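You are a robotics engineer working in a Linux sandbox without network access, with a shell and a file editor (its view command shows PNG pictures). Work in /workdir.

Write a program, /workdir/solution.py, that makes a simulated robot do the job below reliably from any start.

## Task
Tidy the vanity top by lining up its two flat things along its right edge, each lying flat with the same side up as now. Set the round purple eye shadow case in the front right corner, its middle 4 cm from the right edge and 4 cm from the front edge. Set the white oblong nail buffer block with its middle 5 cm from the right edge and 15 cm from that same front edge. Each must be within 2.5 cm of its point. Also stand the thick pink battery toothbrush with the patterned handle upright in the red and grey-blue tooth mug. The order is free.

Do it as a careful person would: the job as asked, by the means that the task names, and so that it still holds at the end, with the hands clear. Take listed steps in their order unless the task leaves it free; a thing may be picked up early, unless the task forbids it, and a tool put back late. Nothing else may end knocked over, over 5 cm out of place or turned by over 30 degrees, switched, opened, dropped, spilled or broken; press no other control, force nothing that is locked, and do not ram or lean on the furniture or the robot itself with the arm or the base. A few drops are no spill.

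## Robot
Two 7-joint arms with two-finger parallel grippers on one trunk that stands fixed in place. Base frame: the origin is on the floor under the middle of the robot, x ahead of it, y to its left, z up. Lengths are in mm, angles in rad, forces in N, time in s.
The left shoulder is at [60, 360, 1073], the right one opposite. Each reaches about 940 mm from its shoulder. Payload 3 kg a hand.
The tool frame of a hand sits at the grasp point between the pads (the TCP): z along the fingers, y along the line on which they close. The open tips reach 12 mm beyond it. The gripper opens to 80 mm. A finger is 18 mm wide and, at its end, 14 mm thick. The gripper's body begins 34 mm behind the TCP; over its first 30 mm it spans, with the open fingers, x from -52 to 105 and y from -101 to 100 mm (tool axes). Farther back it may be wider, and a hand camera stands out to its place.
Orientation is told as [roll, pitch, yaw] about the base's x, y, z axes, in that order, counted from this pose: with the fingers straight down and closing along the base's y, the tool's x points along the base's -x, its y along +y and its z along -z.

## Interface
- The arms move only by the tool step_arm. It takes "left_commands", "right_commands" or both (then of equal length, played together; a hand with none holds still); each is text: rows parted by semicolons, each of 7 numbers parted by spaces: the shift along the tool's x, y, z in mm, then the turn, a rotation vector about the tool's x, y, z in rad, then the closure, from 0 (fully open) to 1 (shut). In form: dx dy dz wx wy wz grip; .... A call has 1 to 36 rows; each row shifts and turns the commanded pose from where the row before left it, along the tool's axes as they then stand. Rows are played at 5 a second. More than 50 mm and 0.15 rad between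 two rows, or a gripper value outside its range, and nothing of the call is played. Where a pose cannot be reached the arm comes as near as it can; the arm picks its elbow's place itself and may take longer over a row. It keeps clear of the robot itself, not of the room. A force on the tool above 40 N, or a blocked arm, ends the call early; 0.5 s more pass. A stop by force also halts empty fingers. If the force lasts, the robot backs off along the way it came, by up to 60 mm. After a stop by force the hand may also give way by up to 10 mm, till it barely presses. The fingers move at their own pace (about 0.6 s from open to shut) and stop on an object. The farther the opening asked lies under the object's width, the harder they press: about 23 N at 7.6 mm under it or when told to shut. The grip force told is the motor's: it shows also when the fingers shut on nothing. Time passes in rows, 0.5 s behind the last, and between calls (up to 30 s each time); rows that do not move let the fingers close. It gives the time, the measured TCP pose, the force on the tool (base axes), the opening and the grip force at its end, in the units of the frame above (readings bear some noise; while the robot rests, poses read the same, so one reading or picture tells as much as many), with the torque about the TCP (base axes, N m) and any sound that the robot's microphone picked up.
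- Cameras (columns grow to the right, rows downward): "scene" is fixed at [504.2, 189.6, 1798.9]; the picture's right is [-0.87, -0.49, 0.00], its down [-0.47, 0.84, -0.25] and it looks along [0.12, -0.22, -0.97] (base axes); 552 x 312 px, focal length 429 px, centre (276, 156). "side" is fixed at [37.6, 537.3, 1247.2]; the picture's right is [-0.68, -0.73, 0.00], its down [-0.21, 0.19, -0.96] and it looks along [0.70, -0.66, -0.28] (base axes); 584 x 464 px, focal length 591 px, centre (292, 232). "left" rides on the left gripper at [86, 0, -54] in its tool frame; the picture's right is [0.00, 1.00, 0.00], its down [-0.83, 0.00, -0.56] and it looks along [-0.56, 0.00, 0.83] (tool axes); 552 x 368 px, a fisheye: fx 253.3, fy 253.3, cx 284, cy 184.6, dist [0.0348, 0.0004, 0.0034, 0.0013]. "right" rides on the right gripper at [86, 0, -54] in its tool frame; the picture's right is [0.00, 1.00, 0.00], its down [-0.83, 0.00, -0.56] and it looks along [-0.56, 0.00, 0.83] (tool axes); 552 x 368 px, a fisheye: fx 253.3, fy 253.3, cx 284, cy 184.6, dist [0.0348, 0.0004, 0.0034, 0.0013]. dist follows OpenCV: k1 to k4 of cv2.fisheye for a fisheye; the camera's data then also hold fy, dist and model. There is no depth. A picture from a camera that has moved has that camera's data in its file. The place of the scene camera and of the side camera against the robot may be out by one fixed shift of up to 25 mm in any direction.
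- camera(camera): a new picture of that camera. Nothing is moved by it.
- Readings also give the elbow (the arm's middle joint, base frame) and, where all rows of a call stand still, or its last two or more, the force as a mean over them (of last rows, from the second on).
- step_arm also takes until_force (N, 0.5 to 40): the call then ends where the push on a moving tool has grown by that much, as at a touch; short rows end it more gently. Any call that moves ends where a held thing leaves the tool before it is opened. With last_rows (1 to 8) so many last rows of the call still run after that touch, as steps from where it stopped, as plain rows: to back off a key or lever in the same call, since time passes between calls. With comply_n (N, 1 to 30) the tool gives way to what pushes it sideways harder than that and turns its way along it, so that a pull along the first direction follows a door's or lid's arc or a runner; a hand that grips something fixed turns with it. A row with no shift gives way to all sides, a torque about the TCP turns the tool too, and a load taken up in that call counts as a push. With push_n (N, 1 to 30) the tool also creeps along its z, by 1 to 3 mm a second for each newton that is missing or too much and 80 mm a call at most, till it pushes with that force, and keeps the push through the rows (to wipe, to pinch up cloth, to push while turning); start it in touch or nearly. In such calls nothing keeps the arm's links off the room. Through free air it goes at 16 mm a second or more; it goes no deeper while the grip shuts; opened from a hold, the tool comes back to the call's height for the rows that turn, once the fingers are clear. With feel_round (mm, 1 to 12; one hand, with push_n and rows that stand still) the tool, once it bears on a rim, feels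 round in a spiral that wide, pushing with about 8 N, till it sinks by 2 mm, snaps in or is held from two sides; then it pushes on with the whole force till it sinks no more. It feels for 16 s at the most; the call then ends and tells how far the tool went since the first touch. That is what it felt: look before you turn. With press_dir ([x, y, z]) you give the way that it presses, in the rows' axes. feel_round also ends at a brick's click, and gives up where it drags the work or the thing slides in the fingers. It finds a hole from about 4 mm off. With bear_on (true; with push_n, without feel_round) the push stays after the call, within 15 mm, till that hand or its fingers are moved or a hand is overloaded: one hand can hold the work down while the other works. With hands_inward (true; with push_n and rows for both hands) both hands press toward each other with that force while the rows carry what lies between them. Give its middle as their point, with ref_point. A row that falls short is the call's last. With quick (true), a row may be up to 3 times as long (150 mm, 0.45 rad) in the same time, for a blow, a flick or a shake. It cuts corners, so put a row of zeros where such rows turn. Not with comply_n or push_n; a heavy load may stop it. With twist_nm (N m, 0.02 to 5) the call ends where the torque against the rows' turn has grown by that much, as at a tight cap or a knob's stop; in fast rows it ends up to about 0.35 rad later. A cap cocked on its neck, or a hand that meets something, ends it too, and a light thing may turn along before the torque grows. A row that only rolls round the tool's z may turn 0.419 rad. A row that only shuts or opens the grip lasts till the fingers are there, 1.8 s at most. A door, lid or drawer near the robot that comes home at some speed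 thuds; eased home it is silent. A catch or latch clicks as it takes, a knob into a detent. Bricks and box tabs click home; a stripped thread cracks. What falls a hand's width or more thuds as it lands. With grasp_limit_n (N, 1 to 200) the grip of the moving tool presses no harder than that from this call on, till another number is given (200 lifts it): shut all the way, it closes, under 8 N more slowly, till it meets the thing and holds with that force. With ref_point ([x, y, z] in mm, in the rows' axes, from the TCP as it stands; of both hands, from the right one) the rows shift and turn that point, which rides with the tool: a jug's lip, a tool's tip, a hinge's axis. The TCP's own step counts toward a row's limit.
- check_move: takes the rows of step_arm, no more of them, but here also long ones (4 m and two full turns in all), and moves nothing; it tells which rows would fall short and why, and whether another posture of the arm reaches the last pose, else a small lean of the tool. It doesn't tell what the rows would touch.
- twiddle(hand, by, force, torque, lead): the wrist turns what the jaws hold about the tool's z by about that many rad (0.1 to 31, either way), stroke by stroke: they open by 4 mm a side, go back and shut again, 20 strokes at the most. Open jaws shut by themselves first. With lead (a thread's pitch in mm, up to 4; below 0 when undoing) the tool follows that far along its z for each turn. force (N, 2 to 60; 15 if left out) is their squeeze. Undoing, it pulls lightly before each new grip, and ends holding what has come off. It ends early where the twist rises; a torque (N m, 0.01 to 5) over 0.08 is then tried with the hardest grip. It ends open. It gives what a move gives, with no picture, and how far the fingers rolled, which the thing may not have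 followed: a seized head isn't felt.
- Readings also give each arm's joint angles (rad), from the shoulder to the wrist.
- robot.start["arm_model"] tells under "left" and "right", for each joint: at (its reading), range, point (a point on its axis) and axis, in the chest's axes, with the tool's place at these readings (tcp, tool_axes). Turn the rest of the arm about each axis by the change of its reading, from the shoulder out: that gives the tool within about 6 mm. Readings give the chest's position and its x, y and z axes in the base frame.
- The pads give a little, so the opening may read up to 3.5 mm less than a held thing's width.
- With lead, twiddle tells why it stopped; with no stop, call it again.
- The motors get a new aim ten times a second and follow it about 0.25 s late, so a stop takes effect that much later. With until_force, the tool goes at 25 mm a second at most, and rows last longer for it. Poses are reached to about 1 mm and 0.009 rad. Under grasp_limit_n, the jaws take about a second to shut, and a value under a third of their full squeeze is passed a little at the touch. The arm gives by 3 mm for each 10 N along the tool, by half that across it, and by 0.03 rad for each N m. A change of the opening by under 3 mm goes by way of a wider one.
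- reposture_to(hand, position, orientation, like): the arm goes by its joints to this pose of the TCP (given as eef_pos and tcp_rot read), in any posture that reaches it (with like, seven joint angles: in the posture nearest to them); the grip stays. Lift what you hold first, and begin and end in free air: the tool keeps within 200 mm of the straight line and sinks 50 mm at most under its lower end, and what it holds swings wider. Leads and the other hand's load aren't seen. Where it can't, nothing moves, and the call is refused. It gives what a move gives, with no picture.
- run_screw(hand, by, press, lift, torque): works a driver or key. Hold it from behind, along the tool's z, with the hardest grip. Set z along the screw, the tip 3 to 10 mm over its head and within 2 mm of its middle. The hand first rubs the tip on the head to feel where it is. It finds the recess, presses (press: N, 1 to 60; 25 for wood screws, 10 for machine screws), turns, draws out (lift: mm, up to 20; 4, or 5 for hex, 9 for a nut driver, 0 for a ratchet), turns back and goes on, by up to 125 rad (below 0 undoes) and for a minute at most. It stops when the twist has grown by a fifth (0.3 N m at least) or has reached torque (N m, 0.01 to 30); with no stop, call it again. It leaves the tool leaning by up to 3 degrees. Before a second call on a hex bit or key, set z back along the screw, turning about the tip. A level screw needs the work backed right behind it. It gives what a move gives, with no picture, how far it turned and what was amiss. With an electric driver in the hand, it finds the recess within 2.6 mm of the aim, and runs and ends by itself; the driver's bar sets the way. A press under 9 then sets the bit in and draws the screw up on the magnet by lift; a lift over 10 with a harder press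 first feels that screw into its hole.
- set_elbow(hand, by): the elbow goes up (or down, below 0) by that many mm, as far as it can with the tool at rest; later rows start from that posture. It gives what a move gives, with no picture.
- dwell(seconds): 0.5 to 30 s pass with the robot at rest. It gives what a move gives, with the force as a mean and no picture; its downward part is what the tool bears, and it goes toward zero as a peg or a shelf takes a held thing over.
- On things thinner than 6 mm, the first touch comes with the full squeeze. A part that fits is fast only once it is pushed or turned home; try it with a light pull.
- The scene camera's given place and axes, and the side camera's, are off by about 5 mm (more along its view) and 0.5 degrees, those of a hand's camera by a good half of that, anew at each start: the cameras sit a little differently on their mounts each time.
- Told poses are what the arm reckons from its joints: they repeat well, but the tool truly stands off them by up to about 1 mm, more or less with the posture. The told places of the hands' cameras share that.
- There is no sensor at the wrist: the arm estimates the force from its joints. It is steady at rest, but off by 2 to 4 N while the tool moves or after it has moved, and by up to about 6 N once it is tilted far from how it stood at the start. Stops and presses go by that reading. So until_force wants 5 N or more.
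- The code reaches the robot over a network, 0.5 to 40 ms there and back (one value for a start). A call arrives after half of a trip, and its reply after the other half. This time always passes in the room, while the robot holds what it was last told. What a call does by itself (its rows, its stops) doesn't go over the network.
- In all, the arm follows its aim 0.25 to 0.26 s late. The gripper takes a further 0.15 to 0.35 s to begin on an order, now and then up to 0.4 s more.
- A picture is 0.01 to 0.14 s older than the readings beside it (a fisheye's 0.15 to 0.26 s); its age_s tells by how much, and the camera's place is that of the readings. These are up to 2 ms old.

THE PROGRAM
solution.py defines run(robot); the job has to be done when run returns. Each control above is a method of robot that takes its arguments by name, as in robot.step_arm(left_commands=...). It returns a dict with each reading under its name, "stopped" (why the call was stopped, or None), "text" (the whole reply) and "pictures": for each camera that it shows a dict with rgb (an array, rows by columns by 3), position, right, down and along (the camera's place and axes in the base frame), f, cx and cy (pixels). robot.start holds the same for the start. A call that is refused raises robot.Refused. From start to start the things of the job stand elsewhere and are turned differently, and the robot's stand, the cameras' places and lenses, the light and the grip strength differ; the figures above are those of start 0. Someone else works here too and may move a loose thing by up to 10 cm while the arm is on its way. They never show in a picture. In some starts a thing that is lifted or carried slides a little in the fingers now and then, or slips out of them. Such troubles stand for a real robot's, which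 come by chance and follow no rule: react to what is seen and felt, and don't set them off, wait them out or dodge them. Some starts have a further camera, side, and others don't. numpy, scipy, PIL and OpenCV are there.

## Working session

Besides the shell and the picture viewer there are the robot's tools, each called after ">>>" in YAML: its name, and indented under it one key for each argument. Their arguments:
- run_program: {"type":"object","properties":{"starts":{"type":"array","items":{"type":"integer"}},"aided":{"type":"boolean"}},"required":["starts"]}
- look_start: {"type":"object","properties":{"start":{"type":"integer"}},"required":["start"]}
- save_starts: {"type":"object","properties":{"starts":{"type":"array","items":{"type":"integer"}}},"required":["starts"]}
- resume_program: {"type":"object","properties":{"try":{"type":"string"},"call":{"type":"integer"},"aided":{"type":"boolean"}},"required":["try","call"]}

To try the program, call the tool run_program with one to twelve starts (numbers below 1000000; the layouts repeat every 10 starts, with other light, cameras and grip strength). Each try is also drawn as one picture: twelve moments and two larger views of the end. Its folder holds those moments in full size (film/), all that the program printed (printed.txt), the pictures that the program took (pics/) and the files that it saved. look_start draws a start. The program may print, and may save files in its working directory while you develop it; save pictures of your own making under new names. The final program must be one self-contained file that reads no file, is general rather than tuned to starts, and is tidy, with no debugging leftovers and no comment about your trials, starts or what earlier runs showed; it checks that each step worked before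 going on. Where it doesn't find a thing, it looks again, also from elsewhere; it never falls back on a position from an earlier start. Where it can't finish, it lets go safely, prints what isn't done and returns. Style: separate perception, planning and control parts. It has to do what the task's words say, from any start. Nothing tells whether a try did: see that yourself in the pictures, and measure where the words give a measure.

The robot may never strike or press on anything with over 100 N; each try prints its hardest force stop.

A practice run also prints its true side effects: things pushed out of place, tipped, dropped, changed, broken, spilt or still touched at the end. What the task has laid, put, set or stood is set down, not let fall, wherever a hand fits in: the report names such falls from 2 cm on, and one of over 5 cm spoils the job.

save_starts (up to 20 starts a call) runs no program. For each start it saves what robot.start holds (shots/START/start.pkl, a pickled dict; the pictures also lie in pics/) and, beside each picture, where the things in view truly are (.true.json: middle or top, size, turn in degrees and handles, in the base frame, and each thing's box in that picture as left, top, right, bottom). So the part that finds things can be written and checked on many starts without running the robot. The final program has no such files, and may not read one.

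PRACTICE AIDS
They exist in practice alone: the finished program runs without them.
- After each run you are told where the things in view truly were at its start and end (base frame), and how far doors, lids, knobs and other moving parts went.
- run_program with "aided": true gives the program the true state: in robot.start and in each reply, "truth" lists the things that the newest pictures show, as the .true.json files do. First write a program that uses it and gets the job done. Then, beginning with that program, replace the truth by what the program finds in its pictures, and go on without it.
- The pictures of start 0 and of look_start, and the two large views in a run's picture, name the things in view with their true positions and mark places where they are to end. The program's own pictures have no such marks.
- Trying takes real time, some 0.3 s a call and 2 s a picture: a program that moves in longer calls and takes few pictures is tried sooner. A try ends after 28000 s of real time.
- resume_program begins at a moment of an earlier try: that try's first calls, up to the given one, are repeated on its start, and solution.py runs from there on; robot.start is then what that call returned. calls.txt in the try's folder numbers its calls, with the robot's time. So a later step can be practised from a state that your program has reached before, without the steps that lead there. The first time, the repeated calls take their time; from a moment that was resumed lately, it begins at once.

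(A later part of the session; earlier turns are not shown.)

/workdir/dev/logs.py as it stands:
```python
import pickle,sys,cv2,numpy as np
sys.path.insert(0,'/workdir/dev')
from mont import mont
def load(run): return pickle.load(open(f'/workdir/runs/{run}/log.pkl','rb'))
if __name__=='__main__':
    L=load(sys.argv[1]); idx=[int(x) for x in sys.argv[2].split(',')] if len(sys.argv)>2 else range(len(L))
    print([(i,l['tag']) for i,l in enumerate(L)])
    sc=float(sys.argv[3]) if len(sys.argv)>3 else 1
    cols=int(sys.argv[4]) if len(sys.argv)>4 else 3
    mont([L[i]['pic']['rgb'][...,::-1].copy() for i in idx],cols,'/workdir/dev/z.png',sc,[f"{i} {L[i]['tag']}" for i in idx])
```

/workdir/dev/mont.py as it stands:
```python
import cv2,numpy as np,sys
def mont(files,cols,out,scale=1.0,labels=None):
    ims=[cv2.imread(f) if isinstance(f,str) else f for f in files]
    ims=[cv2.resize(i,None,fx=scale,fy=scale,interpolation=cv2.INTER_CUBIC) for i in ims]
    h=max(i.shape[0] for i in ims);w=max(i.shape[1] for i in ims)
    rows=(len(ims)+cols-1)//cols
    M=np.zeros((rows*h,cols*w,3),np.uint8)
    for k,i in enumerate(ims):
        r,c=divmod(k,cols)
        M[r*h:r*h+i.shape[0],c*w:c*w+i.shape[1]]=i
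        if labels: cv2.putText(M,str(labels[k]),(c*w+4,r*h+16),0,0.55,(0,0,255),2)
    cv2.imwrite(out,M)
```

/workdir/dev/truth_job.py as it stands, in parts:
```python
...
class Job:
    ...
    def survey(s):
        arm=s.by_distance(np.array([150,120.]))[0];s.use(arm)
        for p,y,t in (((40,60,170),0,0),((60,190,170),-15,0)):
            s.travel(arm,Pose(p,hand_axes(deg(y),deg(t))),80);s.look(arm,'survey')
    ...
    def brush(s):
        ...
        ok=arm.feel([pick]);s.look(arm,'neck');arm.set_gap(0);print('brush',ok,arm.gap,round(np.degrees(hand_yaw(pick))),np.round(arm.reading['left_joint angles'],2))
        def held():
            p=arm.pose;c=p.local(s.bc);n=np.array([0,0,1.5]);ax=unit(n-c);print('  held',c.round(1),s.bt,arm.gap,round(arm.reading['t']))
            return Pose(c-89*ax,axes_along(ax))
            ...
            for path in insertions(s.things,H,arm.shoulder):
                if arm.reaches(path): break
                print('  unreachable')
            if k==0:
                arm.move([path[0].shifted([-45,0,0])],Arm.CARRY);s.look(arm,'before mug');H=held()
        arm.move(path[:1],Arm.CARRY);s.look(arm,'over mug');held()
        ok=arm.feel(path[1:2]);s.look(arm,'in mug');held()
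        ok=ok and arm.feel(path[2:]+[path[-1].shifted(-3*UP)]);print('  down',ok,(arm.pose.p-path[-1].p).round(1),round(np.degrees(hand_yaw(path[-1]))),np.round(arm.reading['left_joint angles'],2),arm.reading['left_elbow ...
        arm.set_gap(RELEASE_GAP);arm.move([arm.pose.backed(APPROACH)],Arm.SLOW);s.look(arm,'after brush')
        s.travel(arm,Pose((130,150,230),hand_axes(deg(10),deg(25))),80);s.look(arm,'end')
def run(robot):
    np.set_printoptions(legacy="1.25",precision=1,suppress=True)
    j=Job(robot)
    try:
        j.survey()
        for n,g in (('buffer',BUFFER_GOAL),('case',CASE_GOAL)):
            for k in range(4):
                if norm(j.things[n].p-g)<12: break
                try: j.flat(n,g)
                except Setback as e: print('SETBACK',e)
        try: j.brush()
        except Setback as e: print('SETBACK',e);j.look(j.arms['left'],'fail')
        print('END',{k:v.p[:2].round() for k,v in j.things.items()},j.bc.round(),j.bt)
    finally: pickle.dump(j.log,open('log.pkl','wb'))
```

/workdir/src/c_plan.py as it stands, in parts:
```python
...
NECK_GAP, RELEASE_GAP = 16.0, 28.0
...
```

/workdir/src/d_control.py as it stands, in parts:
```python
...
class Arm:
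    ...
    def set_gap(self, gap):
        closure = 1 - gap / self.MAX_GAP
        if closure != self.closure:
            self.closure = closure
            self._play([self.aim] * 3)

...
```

View /workdir/dev/z.png

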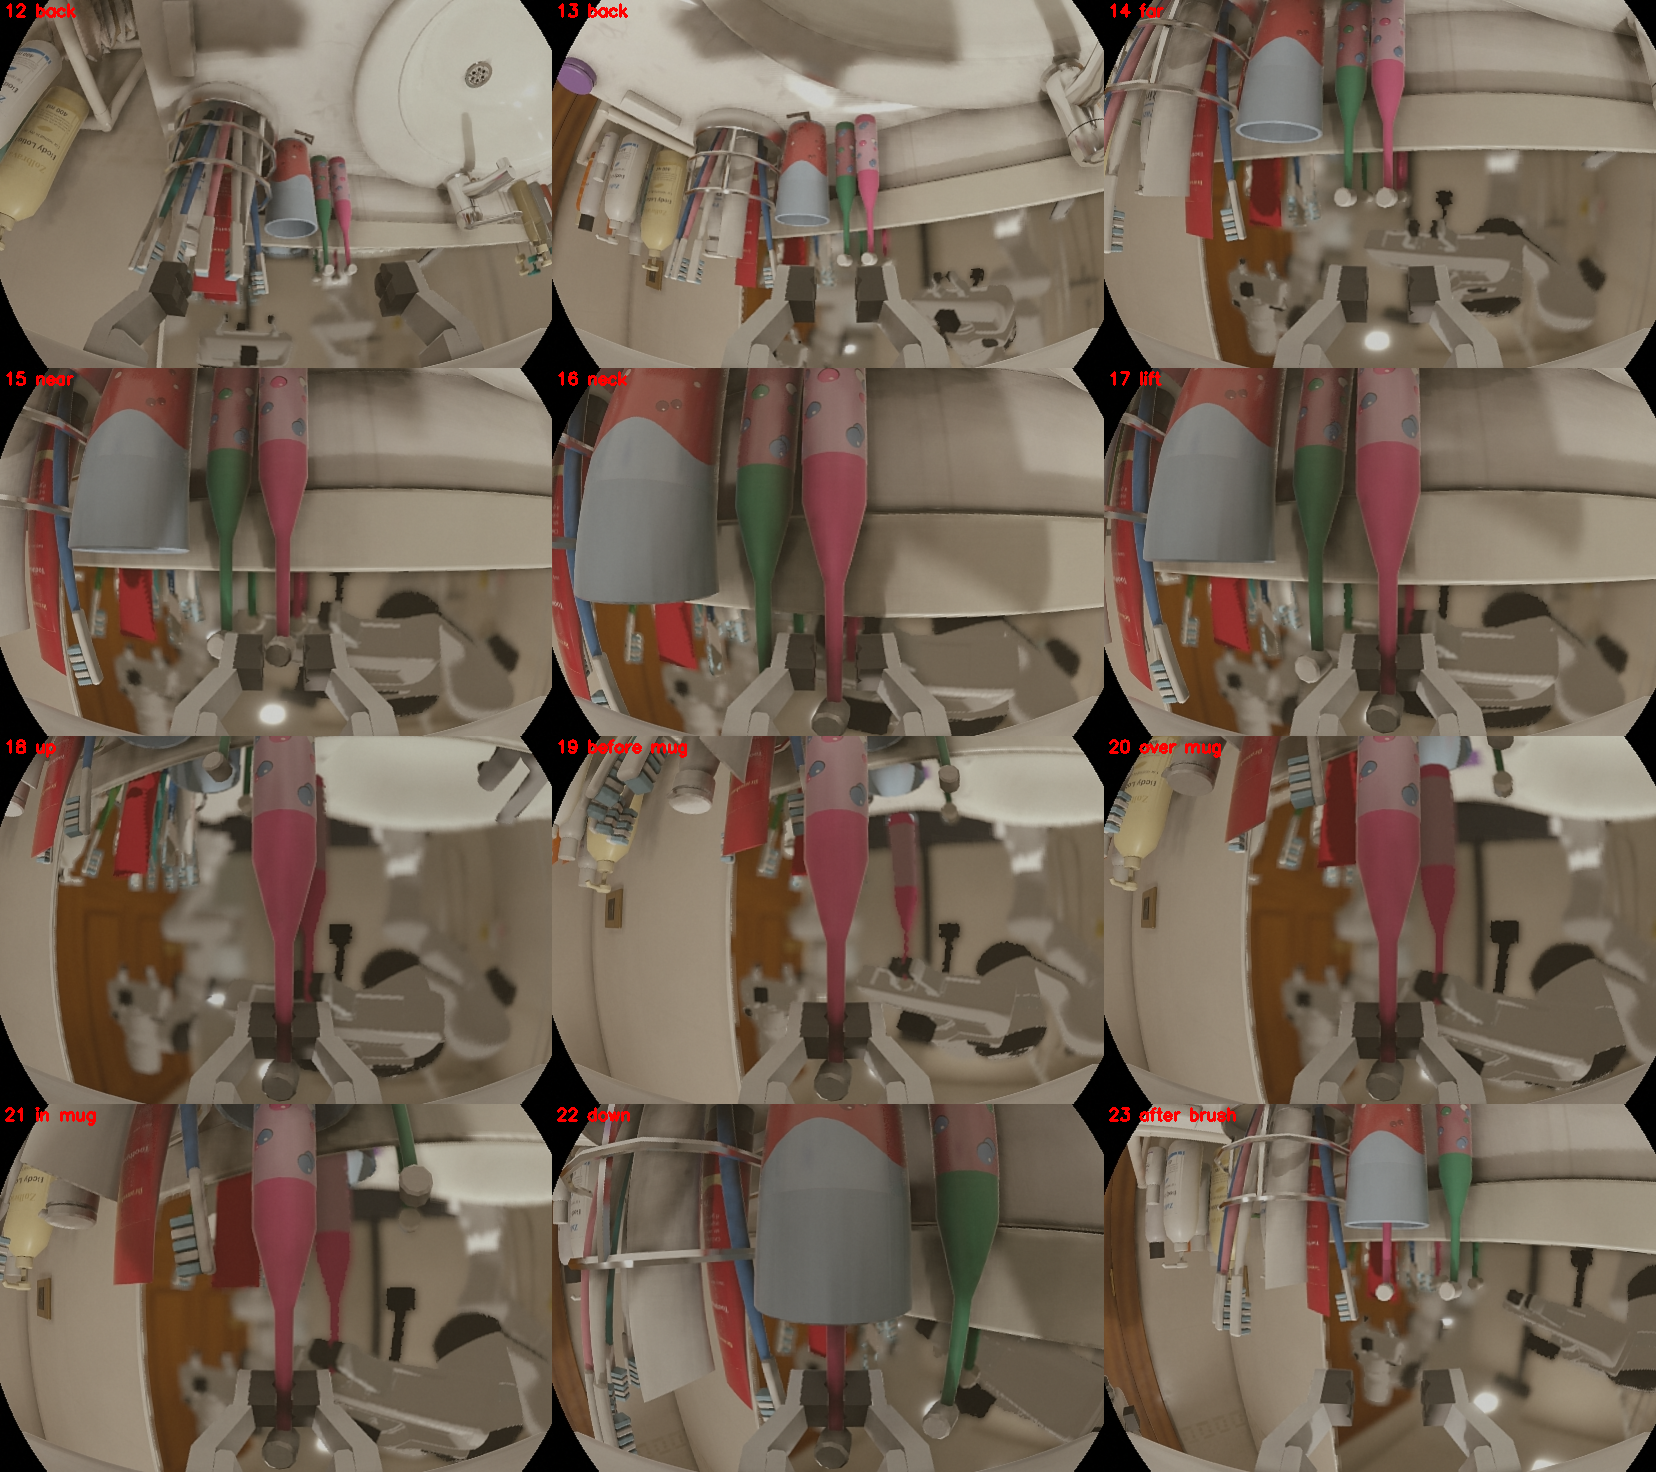

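```bash
cd /workdir; ls runs/007_start5 runs/007_start5/film; cat runs/007_start5/printed.txt
```

```text
runs/007_start5:
calls.txt
film
film.png
log.pkl
pics
printed.txt
solution.py

runs/007_start5/film:
00_0s.png
01_6s.png
02_19s.png
03_26s.png
04_31s.png
05_38s.png
06_52s.png
07_58s.png
08_64s.png
09_70s.png
10_86s.png
11_89s.png
buffer right gap 25.5 25.5 None 19
  down False [1.  0.1 0.1] 25.5
case left gap 51.0 51.0 None 38
  down False [ 0.5  0.4 -0.4] 51.0
brush True 6.0 -12 [ 2.3 -1.  -1.8  2.  -2.2  0.8  1.5]
  held [53.   0.5 40.2] 0 6.0 59
  held [53.  -0.3 40. ] 0 6.0 61
  held [53.4 -0.4 39.7] 1 5.7 66
  held [52.8  0.1 40.4] 1 5.7 70
  held [53.5 -0.5 39.7] 1 5.7 73
  down True [ 0.2 -0.1 -2. ] -41 [ 2.3 -1.3 -1.8  1.9 -2.5  0.3  1.3] [330.0, 528.9, 1147.0]
  held [55.8 -0.1 36.6] 9 5.7 79
  !! brush now [317. 188.   0.] was [307. 198.   0.] tilt 0 z 93.0
END {'green brush': array([336., 237.]), 'buffer': array([151.,  50.]), 'case': array([41., 40.]), 'brush': array([317., 188.]), 'mug': array([317., 188.])} [317. 188.  93.] 0
```

View /workdir/runs/007_start5/film.png

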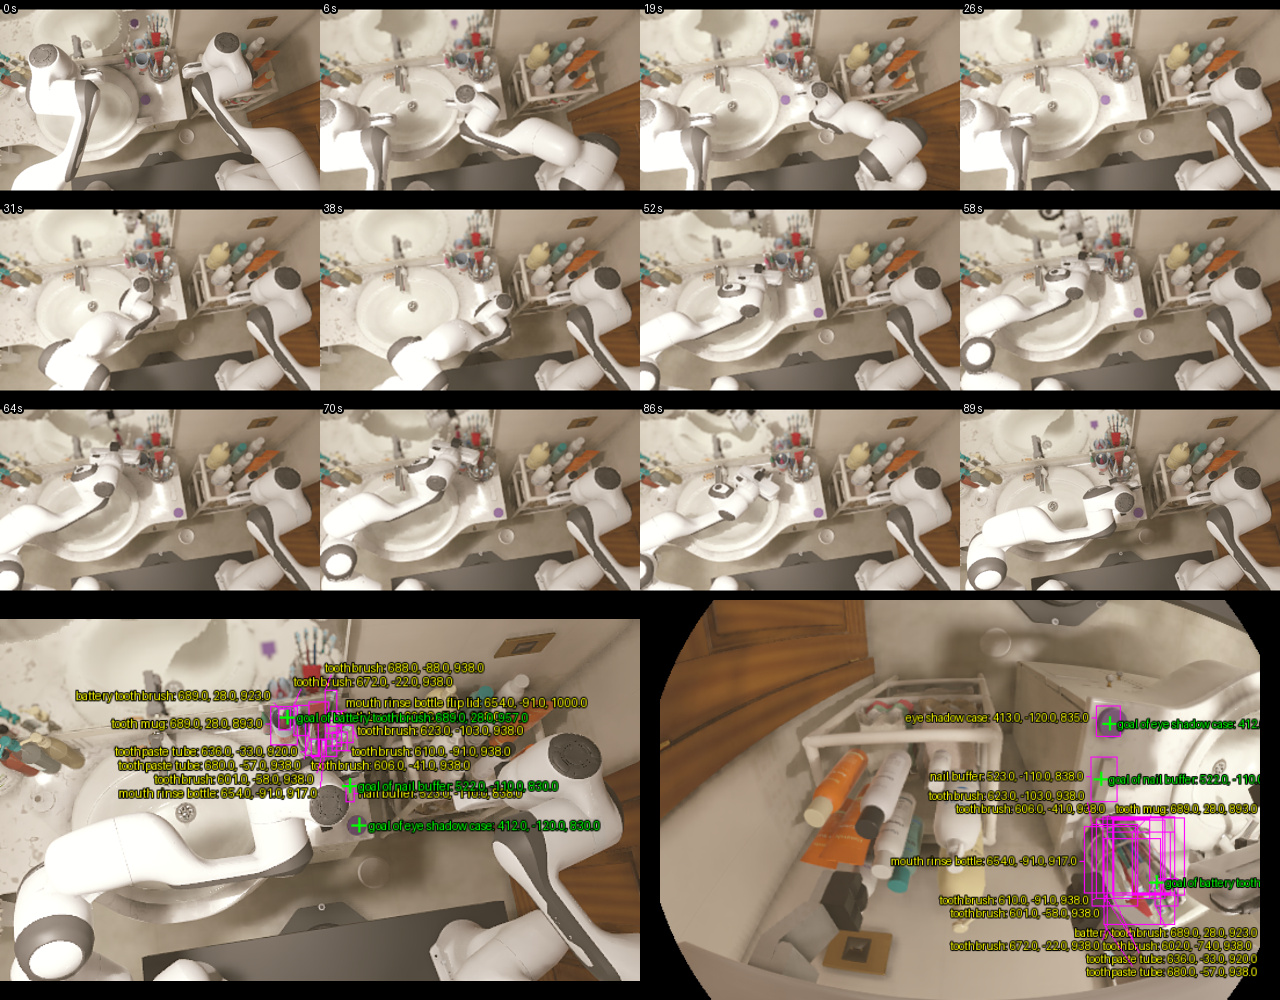

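```bash
cd /workdir; python - <<'E'
s=open('dev/truth_job.py').read()
s=s.replace("for p,y,t in (((40,60,170),0,0),((60,190,170),-15,0)):","for p,y,t in (((0,130,290),0,0),((40,40,170),10,0),((60,210,170),-20,0)):")
s=s.replace("        print('END'","        try: j.survey()\n        except Setback as e: print('SETBACK',e)\n        print('END'")
s=s.replace("print('  held',c.round(1),s.bt,arm.gap,round(arm.reading['t']))","hl.append((c.round().tolist(),s.bt))").replace("def held():","hl=[]\n        def held():")
s=s.replace("arm.set_gap(RELEASE_GAP);arm.move","print('  held',hl[0],hl[1],hl[-2]);arm.set_gap(RELEASE_GAP);arm.move")
open('dev/truth_job.py','w').write(s)
E
cat src/a_head.py src/c_plan.py src/d_control.py dev/truth_job.py > solution.py; python -c "import solution"
```

```text
(no output)
```

>>> run_program:
  starts: [1,2,3,4,6,8,9]
  aided: true

```text
start 1: the program ran to its end; ended at 108 s after 98 calls; force stops 0; side effects: none; picture: runs/008_start1/film.png
truly, at the start (base frame, mm): nail buffer middle [555.0, -122.0, 838.0], turned -90.0 degrees; vanity right top top [600.0, -50.0, 830.0], turned -90.0 degrees; eye shadow case middle [612.0, 34.0, 835.0], turned -83.0 degrees; battery toothbrush middle [806.0, 107.0, 919.0], turned -90.0 degrees; tooth mug middle [789.0, 28.0, 893.0], turned -90.0 degrees; lotion bottle pump middle [667.0, -376.0, 993.0], slid to -0.0 (shut 0.0, open 13.0); lotion bottle pump middle [766.0, -368.0, 1033.0], slid to -0.0 (shut 0.0, open 13.0); mouth rinse bottle flip lid middle [754.0, -91.0, 1000.0], turned to -0.0 degrees (shut 0.0, open 150.0); toothbrush middle [706.0, -41.0, 938.0], turned 153.0 degrees; toothbrush middle [723.0, -103.0, 938.0], turned -122.0 degrees; toothbrush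 middle [710.0, -91.0, 938.0], turned -141.0 degrees; eye shadow case lid middle [612.0, 34.0, 843.0], turned to -0.0 degrees (shut 0.0, open 125.0); toothbrush middle [702.0, -74.0, 938.0], turned -165.0 degrees; toothbrush middle [701.0, -58.0, 938.0], turned 175.0 degrees; deodorant can cap middle [624.0, -498.0, 961.0], turned -80.0 degrees; washbasin tap lever middle [777.0, 348.0, 937.0], turned to -0.0 degrees (shut 0.0, open 28.0)
truly, at the end (base frame, mm): nail buffer middle [621.0, -110.0, 838.0], turned -180.0 degrees; vanity right top top [600.0, -50.0, 830.0], turned -90.0 degrees; eye shadow case middle [512.0, -119.0, 835.0], turned -83.0 degrees; battery toothbrush middle [795.0, 23.0, 923.0], turned -120.0 degrees; tooth mug middle [789.0, 28.0, 893.0], turned -90.0 degrees; toothbrush middle [706.0, -41.0, 938.0], turned 153.0 degrees; toothbrush middle [701.0, -58.0, 938.0], turned 175.0 degrees; toothbrush middle [702.0, -74.0, 938.0], turned -165.0 degrees; eye shadow case lid middle [512.0, -119.0, 843.0], turned to -0.0 degrees (shut 0.0, open 125.0); toothbrush middle [710.0, -91.0, 938.0], turned -141.0 degrees; toothpaste tube middle [736.0, -33.0, 920.0], turned -15.0 degrees; toothbrush middle [723.0, -103.0, 938.0], turned -122.0 degrees; toothbrush middle [772.0, -22.0, 938.0], turned 60.0 degrees; mouth rinse bottle flip lid middle [754.0, -91.0, 1000.0], turned to -0.0 degrees (shut 0.0, open 150.0); hair grip middle [756.0, 41.0, 836.0], turned -105.0 degrees; mouth rinse bottle middle [754.0, -91.0, 917.0], turned -90.0 degrees
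truly, parts that move: lotion bottle pump slides from 0 (shut) to 13 (open) mm: -0 at the start, -0 to -0 on the way, -0 at the end; mouth rinse bottle flip lid turns from 0 (shut) to 150 (open) degrees: -0 at the start, -0 to -0 on the way, -0 at the end; eye shadow case lid turns from 0 (shut) to 125 (open) degrees: -0 at the start, -0 to -0 on the way, -0 at the end; washbasin tap lever turns from 0 (shut) to 28 (open) degrees: -0 at the start, -0 to -0 on the way, -0 at the end
buffer right gap 25.4 25.4 None 21
  down True [-0.4  0.3 -0.6] 25.4
SETBACK not there
case left gap 51.0 51.0 None 48
  down False [-0.1  0.5  0.4] 51.0
brush True 5.9 -12 [ 0.6  0.7 -0.2  1.8  0.4 -0.2 -0.2]
  down False [-0.2  0.3 -2.5] -41 [-0.3  0.9  0.9  1.8 -0.1 -0.4 -0.7] [351.9, 394.0, 1216.1]
  held ([51.0, 0.0, 37.0], 0) ([50.0, 0.0, 37.0], 0) ([51.0, 1.0, 37.0], 2)
  !! brush now [323. 183.   0.] was [310. 196.   0.] tilt 0 z 93.0
END {'green brush': array([336., 237.]), 'buffer': array([149.,  50.]), 'case': array([40., 41.]), 'brush': array([323., 183.]), 'mug': array([317., 188.])} [323. 183.  93.] 0

start 2: the program ran to its end; ended at 101 s after 98 calls; force stops 1, the hardest at 40 N; side effects: none; picture: runs/008_start2/film.png
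truly, at the start (base frame, mm): nail buffer middle [537.0, 71.0, 838.0], turned -90.0 degrees; vanity right top top [600.0, 0.0, 830.0], turned -90.0 degrees; eye shadow case middle [619.0, 79.0, 835.0], turned -70.0 degrees; battery toothbrush middle [806.0, 157.0, 919.0], turned -90.0 degrees; tooth mug middle [789.0, 78.0, 893.0], turned -90.0 degrees; lotion bottle pump middle [667.0, -326.0, 993.0], slid to -0.0 (shut 0.0, open 13.0); lotion bottle pump middle [766.0, -318.0, 1033.0], slid to -0.0 (shut 0.0, open 13.0); deodorant can cap middle [624.0, -448.0, 961.0], turned -80.0 degrees; mouth rinse bottle flip lid middle [754.0, -41.0, 1000.0], turned to -0.0 degrees (shut 0.0, open 150.0); toothbrush middle [723.0, -53.0, 938.0], turned -122.0 degrees; toothbrush middle [710.0, -41.0, 938.0], turned -141.0 degrees; hairspray can cap middle [722.0, -450.0, 951.0], turned -90.0 degrees; washbasin tap lever middle [777.0, 398.0, 937.0], turned to -0.0 degrees (shut 0.0, open 28.0); toothbrush middle [702.0, -24.0, 938.0], turned -165.0 degrees; deodorant can cap middle [618.0, -362.0, 856.0], turned -90.0 degrees; toothbrush middle [701.0, -8.0, 938.0], turned 175.0 degrees
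truly, at the end (base frame, mm): nail buffer middle [622.0, -59.0, 838.0], turned -180.0 degrees; vanity right top top [600.0, 0.0, 830.0], turned -90.0 degrees; eye shadow case middle [512.0, -71.0, 835.0], turned -70.0 degrees; battery toothbrush middle [794.0, 72.0, 923.0], turned -122.0 degrees; tooth mug middle [789.0, 78.0, 893.0], turned -90.0 degrees; toothbrush middle [706.0, 9.0, 938.0], turned 153.0 degrees; toothbrush middle [701.0, -8.0, 938.0], turned 175.0 degrees; toothbrush middle [702.0, -24.0, 938.0], turned -165.0 degrees; eye shadow case lid middle [512.0, -71.0, 843.0], turned to -0.0 degrees (shut 0.0, open 125.0); toothbrush middle [710.0, -42.0, 938.0], turned -141.0 degrees; toothpaste tube middle [736.0, 17.0, 920.0], turned -15.0 degrees; toothbrush middle [723.0, -53.0, 938.0], turned -123.0 degrees; toothbrush middle [772.0, 28.0, 938.0], turned 60.0 degrees; mouth rinse bottle flip lid middle [754.0, -41.0, 1000.0], turned to -0.0 degrees (shut 0.0, open 150.0); hair grip middle [756.0, 91.0, 836.0], turned -105.0 degrees; mouth rinse bottle middle [754.0, -41.0, 917.0], turned -90.0 degrees
truly, parts that move: lotion bottle pump slides from 0 (shut) to 13 (open) mm: -0 at the start, -0 to -0 on the way, -0 at the end; mouth rinse bottle flip lid turns from 0 (shut) to 150 (open) degrees: -0 at the start, -0 to -0 on the way, -0 at the end; washbasin tap lever turns from 0 (shut) to 28 (open) degrees: -0 at the start, -0 to -0 on the way, -0 at the end; eye shadow case lid turns from 0 (shut) to 125 (open) degrees: -0 at the start, -0 to -0 on the way, -0 at the end
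buffer right gap 25.4 25.4 None 22
  down False [ 0.3  0.5 -0.6] 25.4
SETBACK not there
case left gap 50.7 50.7 None 48
  down True [ 0.9 -0.3  0.1] 50.7
brush True 5.9 -12 [ 0.2  0.7  0.2  1.7  0.9 -0.3 -0.8]
  down True [-0.6 -1.  -2.8] -41 [ 0.2  0.5  0.2  1.7  2.1  0.3 -2.4] [284.1, 295.1, 1302.1]
  held ([53.0, -0.0, 40.0], 0) ([53.0, -1.0, 41.0], 0) ([53.0, -0.0, 40.0], 0)
  !! brush now [322. 182.   0.] was [309. 195.   0.] tilt 0 z 93.0
END {'green brush': array([336., 237.]), 'buffer': array([150.,  51.]), 'case': array([40., 39.]), 'brush': array([322., 182.]), 'mug': array([317., 188.])} [322. 182.  93.] 0

start 3: the program ran to its end; ended at 103 s after 89 calls; force stops 0; side effects: none; picture: runs/008_start3/film.png
truly, at the start (base frame, mm): nail buffer middle [519.0, -43.0, 838.0], turned -90.0 degrees; vanity right top top [600.0, -50.0, 830.0], turned -90.0 degrees; eye shadow case middle [640.0, 10.0, 835.0], turned -90.0 degrees; battery toothbrush middle [806.0, 107.0, 919.0], turned -90.0 degrees; tooth mug middle [789.0, 28.0, 893.0], turned -90.0 degrees; washbasin tap lever middle [777.0, 348.0, 937.0], turned to -0.0 degrees (shut 0.0, open 28.0); lotion bottle pump middle [667.0, -376.0, 993.0], slid to -0.0 (shut 0.0, open 13.0); lotion bottle pump middle [766.0, -368.0, 1033.0], slid to -0.0 (shut 0.0, open 13.0); mouth rinse bottle flip lid middle [754.0, -91.0, 1000.0], turned to -0.0 degrees (shut 0.0, open 150.0); toothbrush middle [723.0, -103.0, 938.0], turned -122.0 degrees; toothbrush middle [710.0, -91.0, 938.0], turned -141.0 degrees; toothbrush middle [702.0, -74.0, 938.0], turned -165.0 degrees; deodorant can cap middle [624.0, -498.0, 961.0], turned -80.0 degrees; toothbrush middle [701.0, -58.0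, 938.0], turned 175.0 degrees; battery toothbrush middle [808.0, 77.0, 919.0], turned -90.0 degrees; toothbrush middle [706.0, -41.0, 938.0], turned 153.0 degrees
truly, at the end (base frame, mm): nail buffer middle [622.0, -110.0, 838.0], turned 180.0 degrees; vanity right top top [600.0, -50.0, 830.0], turned -90.0 degrees; eye shadow case middle [512.0, -120.0, 835.0], turned -90.0 degrees; battery toothbrush middle [795.0, 25.0, 923.0], turned -120.0 degrees; tooth mug middle [789.0, 28.0, 893.0], turned -90.0 degrees; toothbrush middle [706.0, -41.0, 938.0], turned 153.0 degrees; toothbrush middle [701.0, -58.0, 938.0], turned 175.0 degrees; toothbrush middle [702.0, -74.0, 938.0], turned -165.0 degrees; toothbrush middle [710.0, -92.0, 938.0], turned -141.0 degrees; eye shadow case lid middle [512.0, -120.0, 843.0], turned to -0.0 degrees (shut 0.0, open 125.0); toothpaste tube middle [736.0, -33.0, 920.0], turned -15.0 degrees; toothbrush middle [723.0, -103.0, 938.0], turned -123.0 degrees; toothbrush middle [771.0, -22.0, 938.0], turned 60.0 degrees; mouth rinse bottle flip lid middle [754.0, -91.0, 1000.0], turned to -0.0 degrees (shut 0.0, open 150.0); mouth rinse bottle middle [754.0, -91.0, 917.0], turned -90.0 degrees; hair grip middle [756.0, 41.0, 836.0], turned -105.0 degrees
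truly, parts that move: washbasin tap lever turns from 0 (shut) to 28 (open) degrees: -0 at the start, -0 to -0 on the way, -0 at the end; lotion bottle pump slides from 0 (shut) to 13 (open) mm: -0 at the start, -0 to -0 on the way, -0 at the end; mouth rinse bottle flip lid turns from 0 (shut) to 150 (open) degrees: -0 at the start, -0 to -0 on the way, -0 at the end; eye shadow case lid turns from 0 (shut) to 125 (open) degrees: -0 at the start, -0 to -0 on the way, -0 at the end
buffer right gap 25.2 25.2 None 22
  down False [-0.5  0.8  1. ] 25.2
case left gap 50.7 50.7 None 42
  down True [-1.   0.7 -0.4] 50.7
brush True 5.9 -12 [ 0.6  0.7 -0.2  1.8  0.3 -0.2 -0.1]
  down True [-0.4  0.3 -2.5] -41 [-0.3  0.9  0.9  1.8 -0.1 -0.4 -0.7] [348.1, 387.1, 1223.9]
  held ([51.0, -0.0, 38.0], 0) ([50.0, -0.0, 37.0], 0) ([51.0, 1.0, 38.0], 0)
  !! brush now [323. 185.   0.] was [310. 197.   0.] tilt 0 z 93.0
END {'green brush': array([336., 237.]), 'buffer': array([150.,  50.]), 'case': array([40., 40.]), 'brush': array([323., 185.]), 'mug': array([317., 188.])} [323. 185.  93.] 0

start 4: the program ran to its end; ended at 97 s after 89 calls; force stops 0; side effects: none; picture: runs/008_start4/film.png
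truly, at the start (base frame, mm): nail buffer middle [592.0, -40.0, 838.0], turned -90.0 degrees; vanity right top top [650.0, -100.0, 830.0], turned -90.0 degrees; eye shadow case middle [679.0, -65.0, 835.0], turned -17.0 degrees; battery toothbrush middle [856.0, 57.0, 919.0], turned -90.0 degrees; tooth mug middle [839.0, -22.0, 893.0], turned -90.0 degrees; washbasin tap lever middle [827.0, 298.0, 937.0], turned to -0.0 degrees (shut 0.0, open 28.0); toothbrush middle [756.0, -91.0, 938.0], turned 153.0 degrees; toothbrush middle [751.0, -108.0, 938.0], turned 175.0 degrees; lotion bottle pump middle [717.0, -426.0, 993.0], slid to -0.0 (shut 0.0, open 13.0); toothbrush middle [821.0, -72.0, 938.0], turned 60.0 degrees; mouth rinse bottle flip lid middle [804.0, -141.0, 1000.0], turned to -0.0 degrees (shut 0.0, open 150.0); toothbrush middle [752.0, -125.0, 938.0], turned -165.0 degrees; toothbrush middle [760.0, -142.0, 938.0], turned -141.0 degrees; battery toothbrush middle [858.0, 27.0, 919.0], turned -90.0 degrees; toothbrush middle [773.0, -153.0, 938.0], turned -122.0 degrees; toothpaste tube middle [786.0, -83.0, 920.0], turned -15.0 degrees
truly, at the end (base frame, mm): nail buffer middle [674.0, -161.0, 838.0], turned 180.0 degrees; vanity right top top [650.0, -100.0, 830.0], turned -90.0 degrees; eye shadow case middle [562.0, -172.0, 835.0], turned -17.0 degrees; battery toothbrush middle [846.0, -26.0, 923.0], turned -119.0 degrees; tooth mug middle [839.0, -22.0, 893.0], turned -90.0 degrees; toothbrush middle [756.0, -91.0, 938.0], turned 153.0 degrees; toothbrush middle [751.0, -108.0, 938.0], turned 175.0 degrees; toothbrush middle [752.0, -125.0, 938.0], turned -165.0 degrees; toothbrush middle [760.0, -142.0, 938.0], turned -141.0 degrees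; eye shadow case lid middle [562.0, -172.0, 843.0], turned to -0.0 degrees (shut 0.0, open 125.0); toothpaste tube middle [786.0, -83.0, 920.0], turned -15.0 degrees; toothbrush middle [773.0, -153.0, 938.0], turned -123.0 degrees; toothbrush middle [821.0, -72.0, 938.0], turned 60.0 degrees; mouth rinse bottle flip lid middle [804.0, -141.0, 1000.0], turned to -0.0 degrees (shut 0.0, open 150.0); hair grip middle [806.0, -9.0, 836.0], turned -105.0 degrees; mouth rinse bottle middle [804.0, -141.0, 917.0], turned -90.0 degrees
truly, parts that move: washbasin tap lever turns from 0 (shut) to 28 (open) degrees: -0 at the start, -0 to -0 on the way, -0 at the end; lotion bottle pump slides from 0 (shut) to 13 (open) mm: -0 at the start, -0 to -0 on the way, -0 at the end; mouth rinse bottle flip lid turns from 0 (shut) to 150 (open) degrees: -0 at the start, -0 to -0 on the way, -0 at the end; hand lotion bottle pump slides from 0 (shut) to 13 (open) mm: -0 at the start, -0 to -0 on the way, -0 at the end; eye shadow case lid turns from 0 (shut) to 125 (open) degrees: -0 at the start, -0 to -0 on the way, -0 at the end
buffer right gap 25.3 25.3 None 21
  down False [-0.2  0.6  0.4] 25.3
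case right gap 51.0 51.0 None 36
  down True [-0.3 -0.3  0.2] 51.0
brush True 5.8 -12 [ 0.5  0.8 -0.3  1.4 -0.4 -0.1  0.7]
  down True [ 1.  -0.6 -2.5] -41 [-0.   1.   0.6  1.4 -0.6 -0.3 -0. ] [365.1, 326.9, 1184.1]
  held ([50.0, 0.0, 37.0], 0) ([50.0, -1.0, 37.0], 0) ([50.0, -1.0, 37.0], 1)
  !! brush now [324. 184.   0.] was [310. 195.   0.] tilt 0 z 93.0
END {'green brush': array([336., 237.]), 'buffer': array([152.,  49.]), 'case': array([40., 38.]), 'brush': array([324., 184.]), 'mug': array([317., 188.])} [324. 184.  93.] 0

start 6: the program ran to its end; ended at 101 s after 96 calls; force stops 0; side effects: none; picture: runs/008_start6/film.png
truly, at the start (base frame, mm): nail buffer middle [460.0, -6.0, 838.0], turned -90.0 degrees; vanity right top top [550.0, 0.0, 830.0], turned -90.0 degrees; eye shadow case middle [549.0, 95.0, 835.0], turned -109.0 degrees; battery toothbrush middle [756.0, 157.0, 919.0], turned -90.0 degrees; tooth mug middle [739.0, 78.0, 893.0], turned -90.0 degrees; mouth rinse bottle flip lid middle [704.0, -41.0, 1000.0], turned to -0.0 degrees (shut 0.0, open 150.0); lotion bottle pump middle [617.0, -326.0, 993.0], slid to -0.0 (shut 0.0, open 13.0); lotion bottle pump middle [716.0, -318.0, 1033.0], slid to -0.0 (shut 0.0, open 13.0); toothbrush middle [660.0, -41.0, 938.0], turned -141.0 degrees; toothbrush middle [652.0, -24.0, 938.0], turned -165.0 degrees; toothbrush middle [673.0, -53.0, 938.0], turned -122.0 degrees; toothbrush middle [651.0, -8.0, 938.0], turned 175.0 degrees; toothbrush middle [656.0, 9.0, 938.0], turned 153.0 degrees; washbasin tap lever middle [727.0, 398.0, 937.0], turned to -0.0 degrees (shut 0.0, open 28.0); eye shadow case lid middle [549.0, 95.0, 843.0], turned to -0.0 degrees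 (shut 0.0, open 125.0); toothbrush middle [738.0, -38.0, 938.0], turned -33.0 degrees
truly, at the end (base frame, mm): nail buffer middle [572.0, -59.0, 838.0], turned 179.0 degrees; vanity right top top [550.0, 0.0, 830.0], turned -90.0 degrees; eye shadow case middle [461.0, -70.0, 835.0], turned -109.0 degrees; battery toothbrush middle [742.0, 71.0, 923.0], turned -115.0 degrees; tooth mug middle [739.0, 78.0, 893.0], turned -90.0 degrees; toothbrush middle [656.0, 9.0, 938.0], turned 153.0 degrees; toothbrush middle [651.0, -8.0, 938.0], turned 175.0 degrees; toothbrush middle [652.0, -24.0, 938.0], turned -165.0 degrees; eye shadow case lid middle [461.0, -70.0, 843.0], turned to -0.0 degrees (shut 0.0, open 125.0); toothbrush middle [660.0, -41.0, 938.0], turned -141.0 degrees; toothpaste tube middle [686.0, 17.0, 920.0], turned -15.0 degrees; toothbrush middle [673.0, -53.0, 938.0], turned -123.0 degrees; toothbrush middle [722.0, 28.0, 938.0], turned 60.0 degrees; mouth rinse bottle flip lid middle [704.0, -41.0, 1000.0], turned to -0.0 degrees (shut 0.0, open 150.0); hair grip middle [706.0, 91.0, 836.0], turned -105.0 degrees; mouth rinse bottle middle [704.0, -41.0, 917.0], turned -90.0 degrees
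truly, parts that move: mouth rinse bottle flip lid turns from 0 (shut) to 150 (open) degrees: -0 at the start, -0 to -0 on the way, -0 at the end; lotion bottle pump slides from 0 (shut) to 13 (open) mm: -0 at the start, -0 to -0 on the way, -0 at the end; washbasin tap lever turns from 0 (shut) to 28 (open) degrees: -0 at the start, -0 to -0 on the way, -0 at the end; eye shadow case lid turns from 0 (shut) to 125 (open) degrees: -0 at the start, -0 to -0 on the way, -0 at the end; hand lotion bottle pump slides from 0 (shut) to 13 (open) mm: -0 at the start, -0 to -0 on the way, -0 at the end
  !! buffer now [107. 123.   0.] was [ 38. 104.   0.] tilt 0 z 8.0
buffer right gap 25.2 25.2 None 27
  down False [-0.1  0.9  0.8] 25.2
case left gap 50.9 50.9 None 47
  down False [-0.4 -0.1 -0.4] 50.9
brush True 5.8 -12 [ 0.9  0.6 -0.5  1.7  2.2  0.  -1.9]
  down True [ 0.1 -0.4 -2.6] -35 [ 0.7  0.4 -0.3  1.9  2.3  0.4 -2.3] [238.1, 254.0, 1326.0]
  held ([50.0, -0.0, 37.0], 0) ([53.0, 0.0, 39.0], 0) ([53.0, 0.0, 40.0], 0)
  !! brush now [320. 181.   0.] was [312. 196.   0.] tilt 0 z 93.0
END {'green brush': array([336., 237.]), 'buffer': array([150.,  51.]), 'case': array([39., 40.]), 'brush': array([320., 181.]), 'mug': array([317., 188.])} [320. 181.  93.] 0

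start 8: the program ran to its end; ended at 92 s after 86 calls; force stops 0; side effects: none; picture: runs/008_start8/film.png
truly, at the start (base frame, mm): nail buffer middle [638.0, -80.0, 838.0], turned -90.0 degrees; vanity right top top [700.0, -50.0, 830.0], turned -90.0 degrees; eye shadow case middle [740.0, 10.0, 835.0], turned -90.0 degrees; battery toothbrush middle [906.0, 107.0, 919.0], turned -90.0 degrees; tooth mug middle [889.0, 28.0, 893.0], turned -90.0 degrees; lotion bottle pump middle [767.0, -376.0, 993.0], slid to -0.0 (shut 0.0, open 13.0); deodorant can cap middle [724.0, -498.0, 961.0], turned -80.0 degrees; lotion bottle pump middle [866.0, -368.0, 1033.0], slid to -0.0 (shut 0.0, open 13.0); deodorant can cap middle [718.0, -412.0, 856.0], turned -90.0 degrees; sun spray bottle cap middle [718.0, -588.0, 946.0], turned -90.0 degrees; hairspray can cap middle [822.0, -500.0, 951.0], turned -90.0 degrees; mouth rinse bottle flip lid middle [854.0, -91.0, 1000.0], turned to -0.0 degrees (shut 0.0, open 150.0); toothbrush middle [810.0, -91.0, 938.0], turned -141.0 degrees; toothbrush middle [823.0, -103.0, 938.0], turned -122.0 degrees; lotion bottle middle [774.0, -378.0, 866.0], turned -105.0 degrees; toothbrush middle [802.0, -74.0, 938.0], turned -165.0 degrees
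truly, at the end (base frame, mm): nail buffer middle [723.0, -110.0, 838.0], turned -180.0 degrees; vanity right top top [700.0, -50.0, 830.0], turned -90.0 degrees; eye shadow case middle [613.0, -121.0, 835.0], turned -93.0 degrees; battery toothbrush middle [889.0, 25.0, 923.0], turned -121.0 degrees; tooth mug middle [889.0, 28.0, 893.0], turned -90.0 degrees; toothbrush middle [806.0, -41.0, 938.0], turned 153.0 degrees; toothbrush middle [801.0, -57.0, 938.0], turned 175.0 degrees; toothbrush middle [802.0, -74.0, 938.0], turned -165.0 degrees; eye shadow case lid middle [613.0, -121.0, 843.0], turned to -0.0 degrees (shut 0.0, open 125.0); toothbrush middle [810.0, -91.0, 938.0], turned -141.0 degrees; toothpaste tube middle [836.0, -33.0, 920.0], turned -15.0 degrees; toothbrush middle [823.0, -103.0, 938.0], turned -122.0 degrees; toothbrush middle [872.0, -22.0, 938.0], turned 60.0 degrees; mouth rinse bottle flip lid middle [854.0, -91.0, 1000.0], turned to -0.0 degrees (shut 0.0, open 150.0); hair grip middle [856.0, 41.0, 836.0], turned -105.0 degrees; mouth rinse bottle middle [854.0, -91.0, 917.0], turned -90.0 degrees
truly, parts that move: lotion bottle pump slides from 0 (shut) to 13 (open) mm: -0 at the start, -0 to -0 on the way, -0 at the end; mouth rinse bottle flip lid turns from 0 (shut) to 150 (open) degrees: -0 at the start, -0 to -0 on the way, -0 at the end; eye shadow case lid turns from 0 (shut) to 125 (open) degrees: -0 at the start, -0 to 0.1 on the way, -0 at the end; washbasin tap lever turns from 0 (shut) to 28 (open) degrees: -0 at the start, -0 to -0 on the way, -0 at the end
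buffer right gap 25.2 25.2 None 20
  down False [0.6 0.3 3.1] 25.2
case left gap 50.7 50.1 None 40
  down False [ 0.9 -0.6 10.9] 50.1
brush True 5.7 -12 [ 0.4  1.  -0.2  1.2  0.1  0.   0.1]
  down True [-0.1 -0.7 -0.1] -41 [-0.2  1.1  0.9  1.4 -0.1 -0.1 -0.8] [374.9, 357.1, 1157.8]
  held ([50.0, -0.0, 36.0], 0) ([51.0, 0.0, 38.0], 0) ([53.0, -1.0, 40.0], 0)
SETBACK the left hand stopped short: None
  !! brush now [317. 185.   0.] was [307. 196.   0.] tilt 0 z 93.0
END {'green brush': array([336., 237.]), 'buffer': array([151.,  50.]), 'case': array([41., 39.]), 'brush': array([317., 185.]), 'mug': array([317., 188.])} [317. 185.  93.] 0

start 9: the program ran to its end; ended at 96 s after 89 calls; force stops 0; side effects: none; picture: runs/008_start9/film.png
truly, at the start (base frame, mm): nail buffer middle [497.0, -64.0, 838.0], turned -90.0 degrees; vanity right top top [600.0, -50.0, 830.0], turned -90.0 degrees; eye shadow case middle [574.0, 1.0, 835.0], turned -118.0 degrees; battery toothbrush middle [806.0, 107.0, 919.0], turned -90.0 degrees; tooth mug middle [789.0, 28.0, 893.0], turned -90.0 degrees; lotion bottle pump middle [667.0, -376.0, 993.0], slid to -0.0 (shut 0.0, open 13.0); lotion bottle pump middle [766.0, -368.0, 1033.0], slid to -0.0 (shut 0.0, open 13.0); deodorant can cap middle [624.0, -498.0, 961.0], turned -80.0 degrees; deodorant can cap middle [618.0, -412.0, 856.0], turned -90.0 degrees; hairspray can cap middle [722.0, -500.0, 951.0], turned -90.0 degrees; mouth rinse bottle flip lid middle [754.0, -91.0, 1000.0], turned to -0.0 degrees (shut 0.0, open 150.0); toothbrush middle [710.0, -91.0, 938.0], turned -141.0 degrees; toothbrush middle [723.0, -103.0, 938.0], turned -122.0 degrees; lotion bottle middle [674.0, -378.0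, 866.0], turned -105.0 degrees; toothbrush middle [702.0, -74.0, 938.0], turned -165.0 degrees; sun spray bottle cap middle [618.0, -588.0, 946.0], turned -90.0 degrees
truly, at the end (base frame, mm): nail buffer middle [622.0, -111.0, 838.0], turned 180.0 degrees; vanity right top top [600.0, -50.0, 830.0], turned -90.0 degrees; eye shadow case middle [513.0, -122.0, 835.0], turned -118.0 degrees; battery toothbrush middle [792.0, 22.0, 923.0], turned -112.0 degrees; tooth mug middle [789.0, 28.0, 893.0], turned -90.0 degrees; toothbrush middle [706.0, -41.0, 938.0], turned 153.0 degrees; toothbrush middle [701.0, -57.0, 938.0], turned 175.0 degrees; toothbrush middle [702.0, -74.0, 938.0], turned -165.0 degrees; toothbrush middle [710.0, -91.0, 938.0], turned -141.0 degrees; eye shadow case lid middle [513.0, -122.0, 843.0], turned to 0.0 degrees (shut 0.0, open 125.0); toothpaste tube middle [736.0, -33.0, 920.0], turned -15.0 degrees; toothbrush middle [723.0, -103.0, 938.0], turned -122.0 degrees; toothbrush middle [772.0, -22.0, 938.0], turned 60.0 degrees; mouth rinse bottle flip lid middle [754.0, -91.0, 1000.0], turned to -0.0 degrees (shut 0.0, open 150.0); mouth rinse bottle middle [754.0, -91.0, 917.0], turned -90.0 degrees; hair grip middle [756.0, 41.0, 836.0], turned -105.0 degrees
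truly, parts that move: lotion bottle pump slides from 0 (shut) to 13 (open) mm: -0 at the start, -0 to -0 on the way, -0 at the end; mouth rinse bottle flip lid turns from 0 (shut) to 150 (open) degrees: -0 at the start, -0 to -0 on the way, -0 at the end; eye shadow case lid turns from 0 (shut) to 125 (open) degrees: -0 at the start, -0 to -0 on the way, 0 at the end; washbasin tap lever turns from 0 (shut) to 28 (open) degrees: -0 at the start, -0 to -0 on the way, -0 at the end
buffer right gap 25.6 25.6 None 21
  down False [-0.2  0.5 -0.2] 25.6
case right gap 51.2 51.2 None 35
  down False [ 0.6 -0.9  0.1] 51.2
brush True 6.0 -12 [ 0.6  0.7 -0.4  1.8 -0.1 -0.2  0.4]
  down True [-0.2  1.  -1.9] -33 [ 0.   0.8  0.4  1.8 -0.5 -0.4  0.2] [335.0, 329.9, 1246.0]
  held ([49.0, -0.0, 36.0], 0) ([50.0, -0.0, 36.0], 0) ([49.0, -0.0, 36.0], 1)
  !! brush now [320. 182.   0.] was [314. 199.   0.] tilt 0 z 93.0
END {'green brush': array([336., 237.]), 'buffer': array([150.,  49.]), 'case': array([41., 38.]), 'brush': array([320., 182.]), 'mug': array([317., 188.])} [320. 182.  93.] 0
```

```bash
cd /workdir; sed -n 1,200p runs/008_start2/calls.txt | cut -c1-220 | sed -n '28,56p;80,98p'
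```

```text
28 27.0 s camera
29 27.1 s check_move
30 29.8 s step_arm
31 30.6 s check_move
32 30.7 s check_move
33 33.6 s step_arm
34 33.6 s camera
35 35.6 s step_arm
36 35.6 s camera
37 37.7 s step_arm
38 37.7 s camera
39 38.6 s step_arm
40 39.4 s check_move
41 39.4 s check_move
42 40.1 s step_arm
43 40.1 s camera
44 41.4 s step_arm
45 41.4 s camera
46 43.1 s step_arm
47 43.1 s camera
48 45.1 s step_arm
49 48.2 s step_arm
50 48.2 s camera
51 49.6 s step_arm
52 50.5 s step_arm
53 52.0 s step_arm
54 52.0 s camera
55 52.0 s check_move
56 54.7 s step_arm
80 79.3 s step_arm
81 79.3 s camera
82 85.0 s step_arm
83 85.0 s camera
84 86.6 s step_arm
85 92.1 s step_arm
86 92.1 s camera
87 92.1 s check_move
88 96.3 s step_arm
89 96.3 s camera
90 96.3 s check_move
91 97.6 s step_arm
92 97.6 s camera
93 97.7 s check_move
94 99.1 s step_arm
95 99.1 s camera
96 99.1 s check_move
97 100.6 s step_arm
98 100.6 s camera
```

```bash
cd /workdir; python - <<'E'
import sys; sys.path.insert(0,'/workdir/dev')
from logs import *
from scipy.spatial.transform import Rotation as Ro
for run in ('008_start2','008_start1'):
  L=load(run)
  for i,l in enumerate(L):
    if 'case' in l['tag']:
        p,R=l['pose'];fp,fR=l['frame'];print(run,i,l['tag'],l['side'],((p-fp)@fR).round(1),np.degrees(Ro.from_matrix(fR.T@R@np.diag([-1,1,-1])).as_euler('xyz')).round(1),l['gap'])
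E
ls runs/008_start2/film; python dev/logs.py 008_start2 8,9,10,11,12,13 >/dev/null
```

```text
008_start2 8 hover case left [145.9 186.2  89.5] [ -0.4  -0.2 -60.1] 72.2
008_start2 9 low case left [147.  190.4  34.4] [  0.3   0.  -60.1] 72.2
008_start2 10 at case left [147.3 191.3  12.6] [  0.3   0.  -60. ] 72.2
008_start2 11 hover case left [147.1 188.5  87.6] [ -0.1   0.1 -60.1] 72.2
008_start2 12 low case left [146.9 188.2  35.4] [ -0.2   0.1 -60.1] 72.2
008_start2 13 at case left [147.3 188.8  13. ] [ -0.1   0.1 -60.1] 72.2
008_start2 14 carry case left [41.1 40.4 25.1] [ -0.1   0.1 -60.1] 50.7
008_start2 15 after case left [40.3 40.1 87.6] [  0.   0. -60.] 65.5
008_start1 8 hover case left [141.  195.6  89. ] [ -0.2  -0.1 -59.7] 72.0
008_start1 9 low case left [139.1 192.8  34.4] [  0.3  -0.1 -60.2] 72.0
008_start1 10 at case left [139.3 193.   12.5] [  0.2  -0.1 -60.2] 72.0
008_start1 11 hover case left [139.7 194.   87.4] [ -0.    0.3 -60.2] 72.0
008_start1 12 low case left [140.2 193.8  35.4] [ -0.    0.3 -60.2] 72.0
008_start1 13 at case left [139.8 193.7  13.2] [  0.    0.4 -60.2] 72.0
008_start1 14 carry case left [39.5 40.7 25.2] [  0.    0.4 -60.2] 51.0
008_start1 15 after case left [40.2 41.  88.3] [  0.    0.3 -60.2] 66.1
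00_0s.png
01_7s.png
02_22s.png
03_30s.png
04_41s.png
05_48s.png
06_60s.png
07_65s.png
08_76s.png
09_85s.png
10_98s.png
11_101s.png
```

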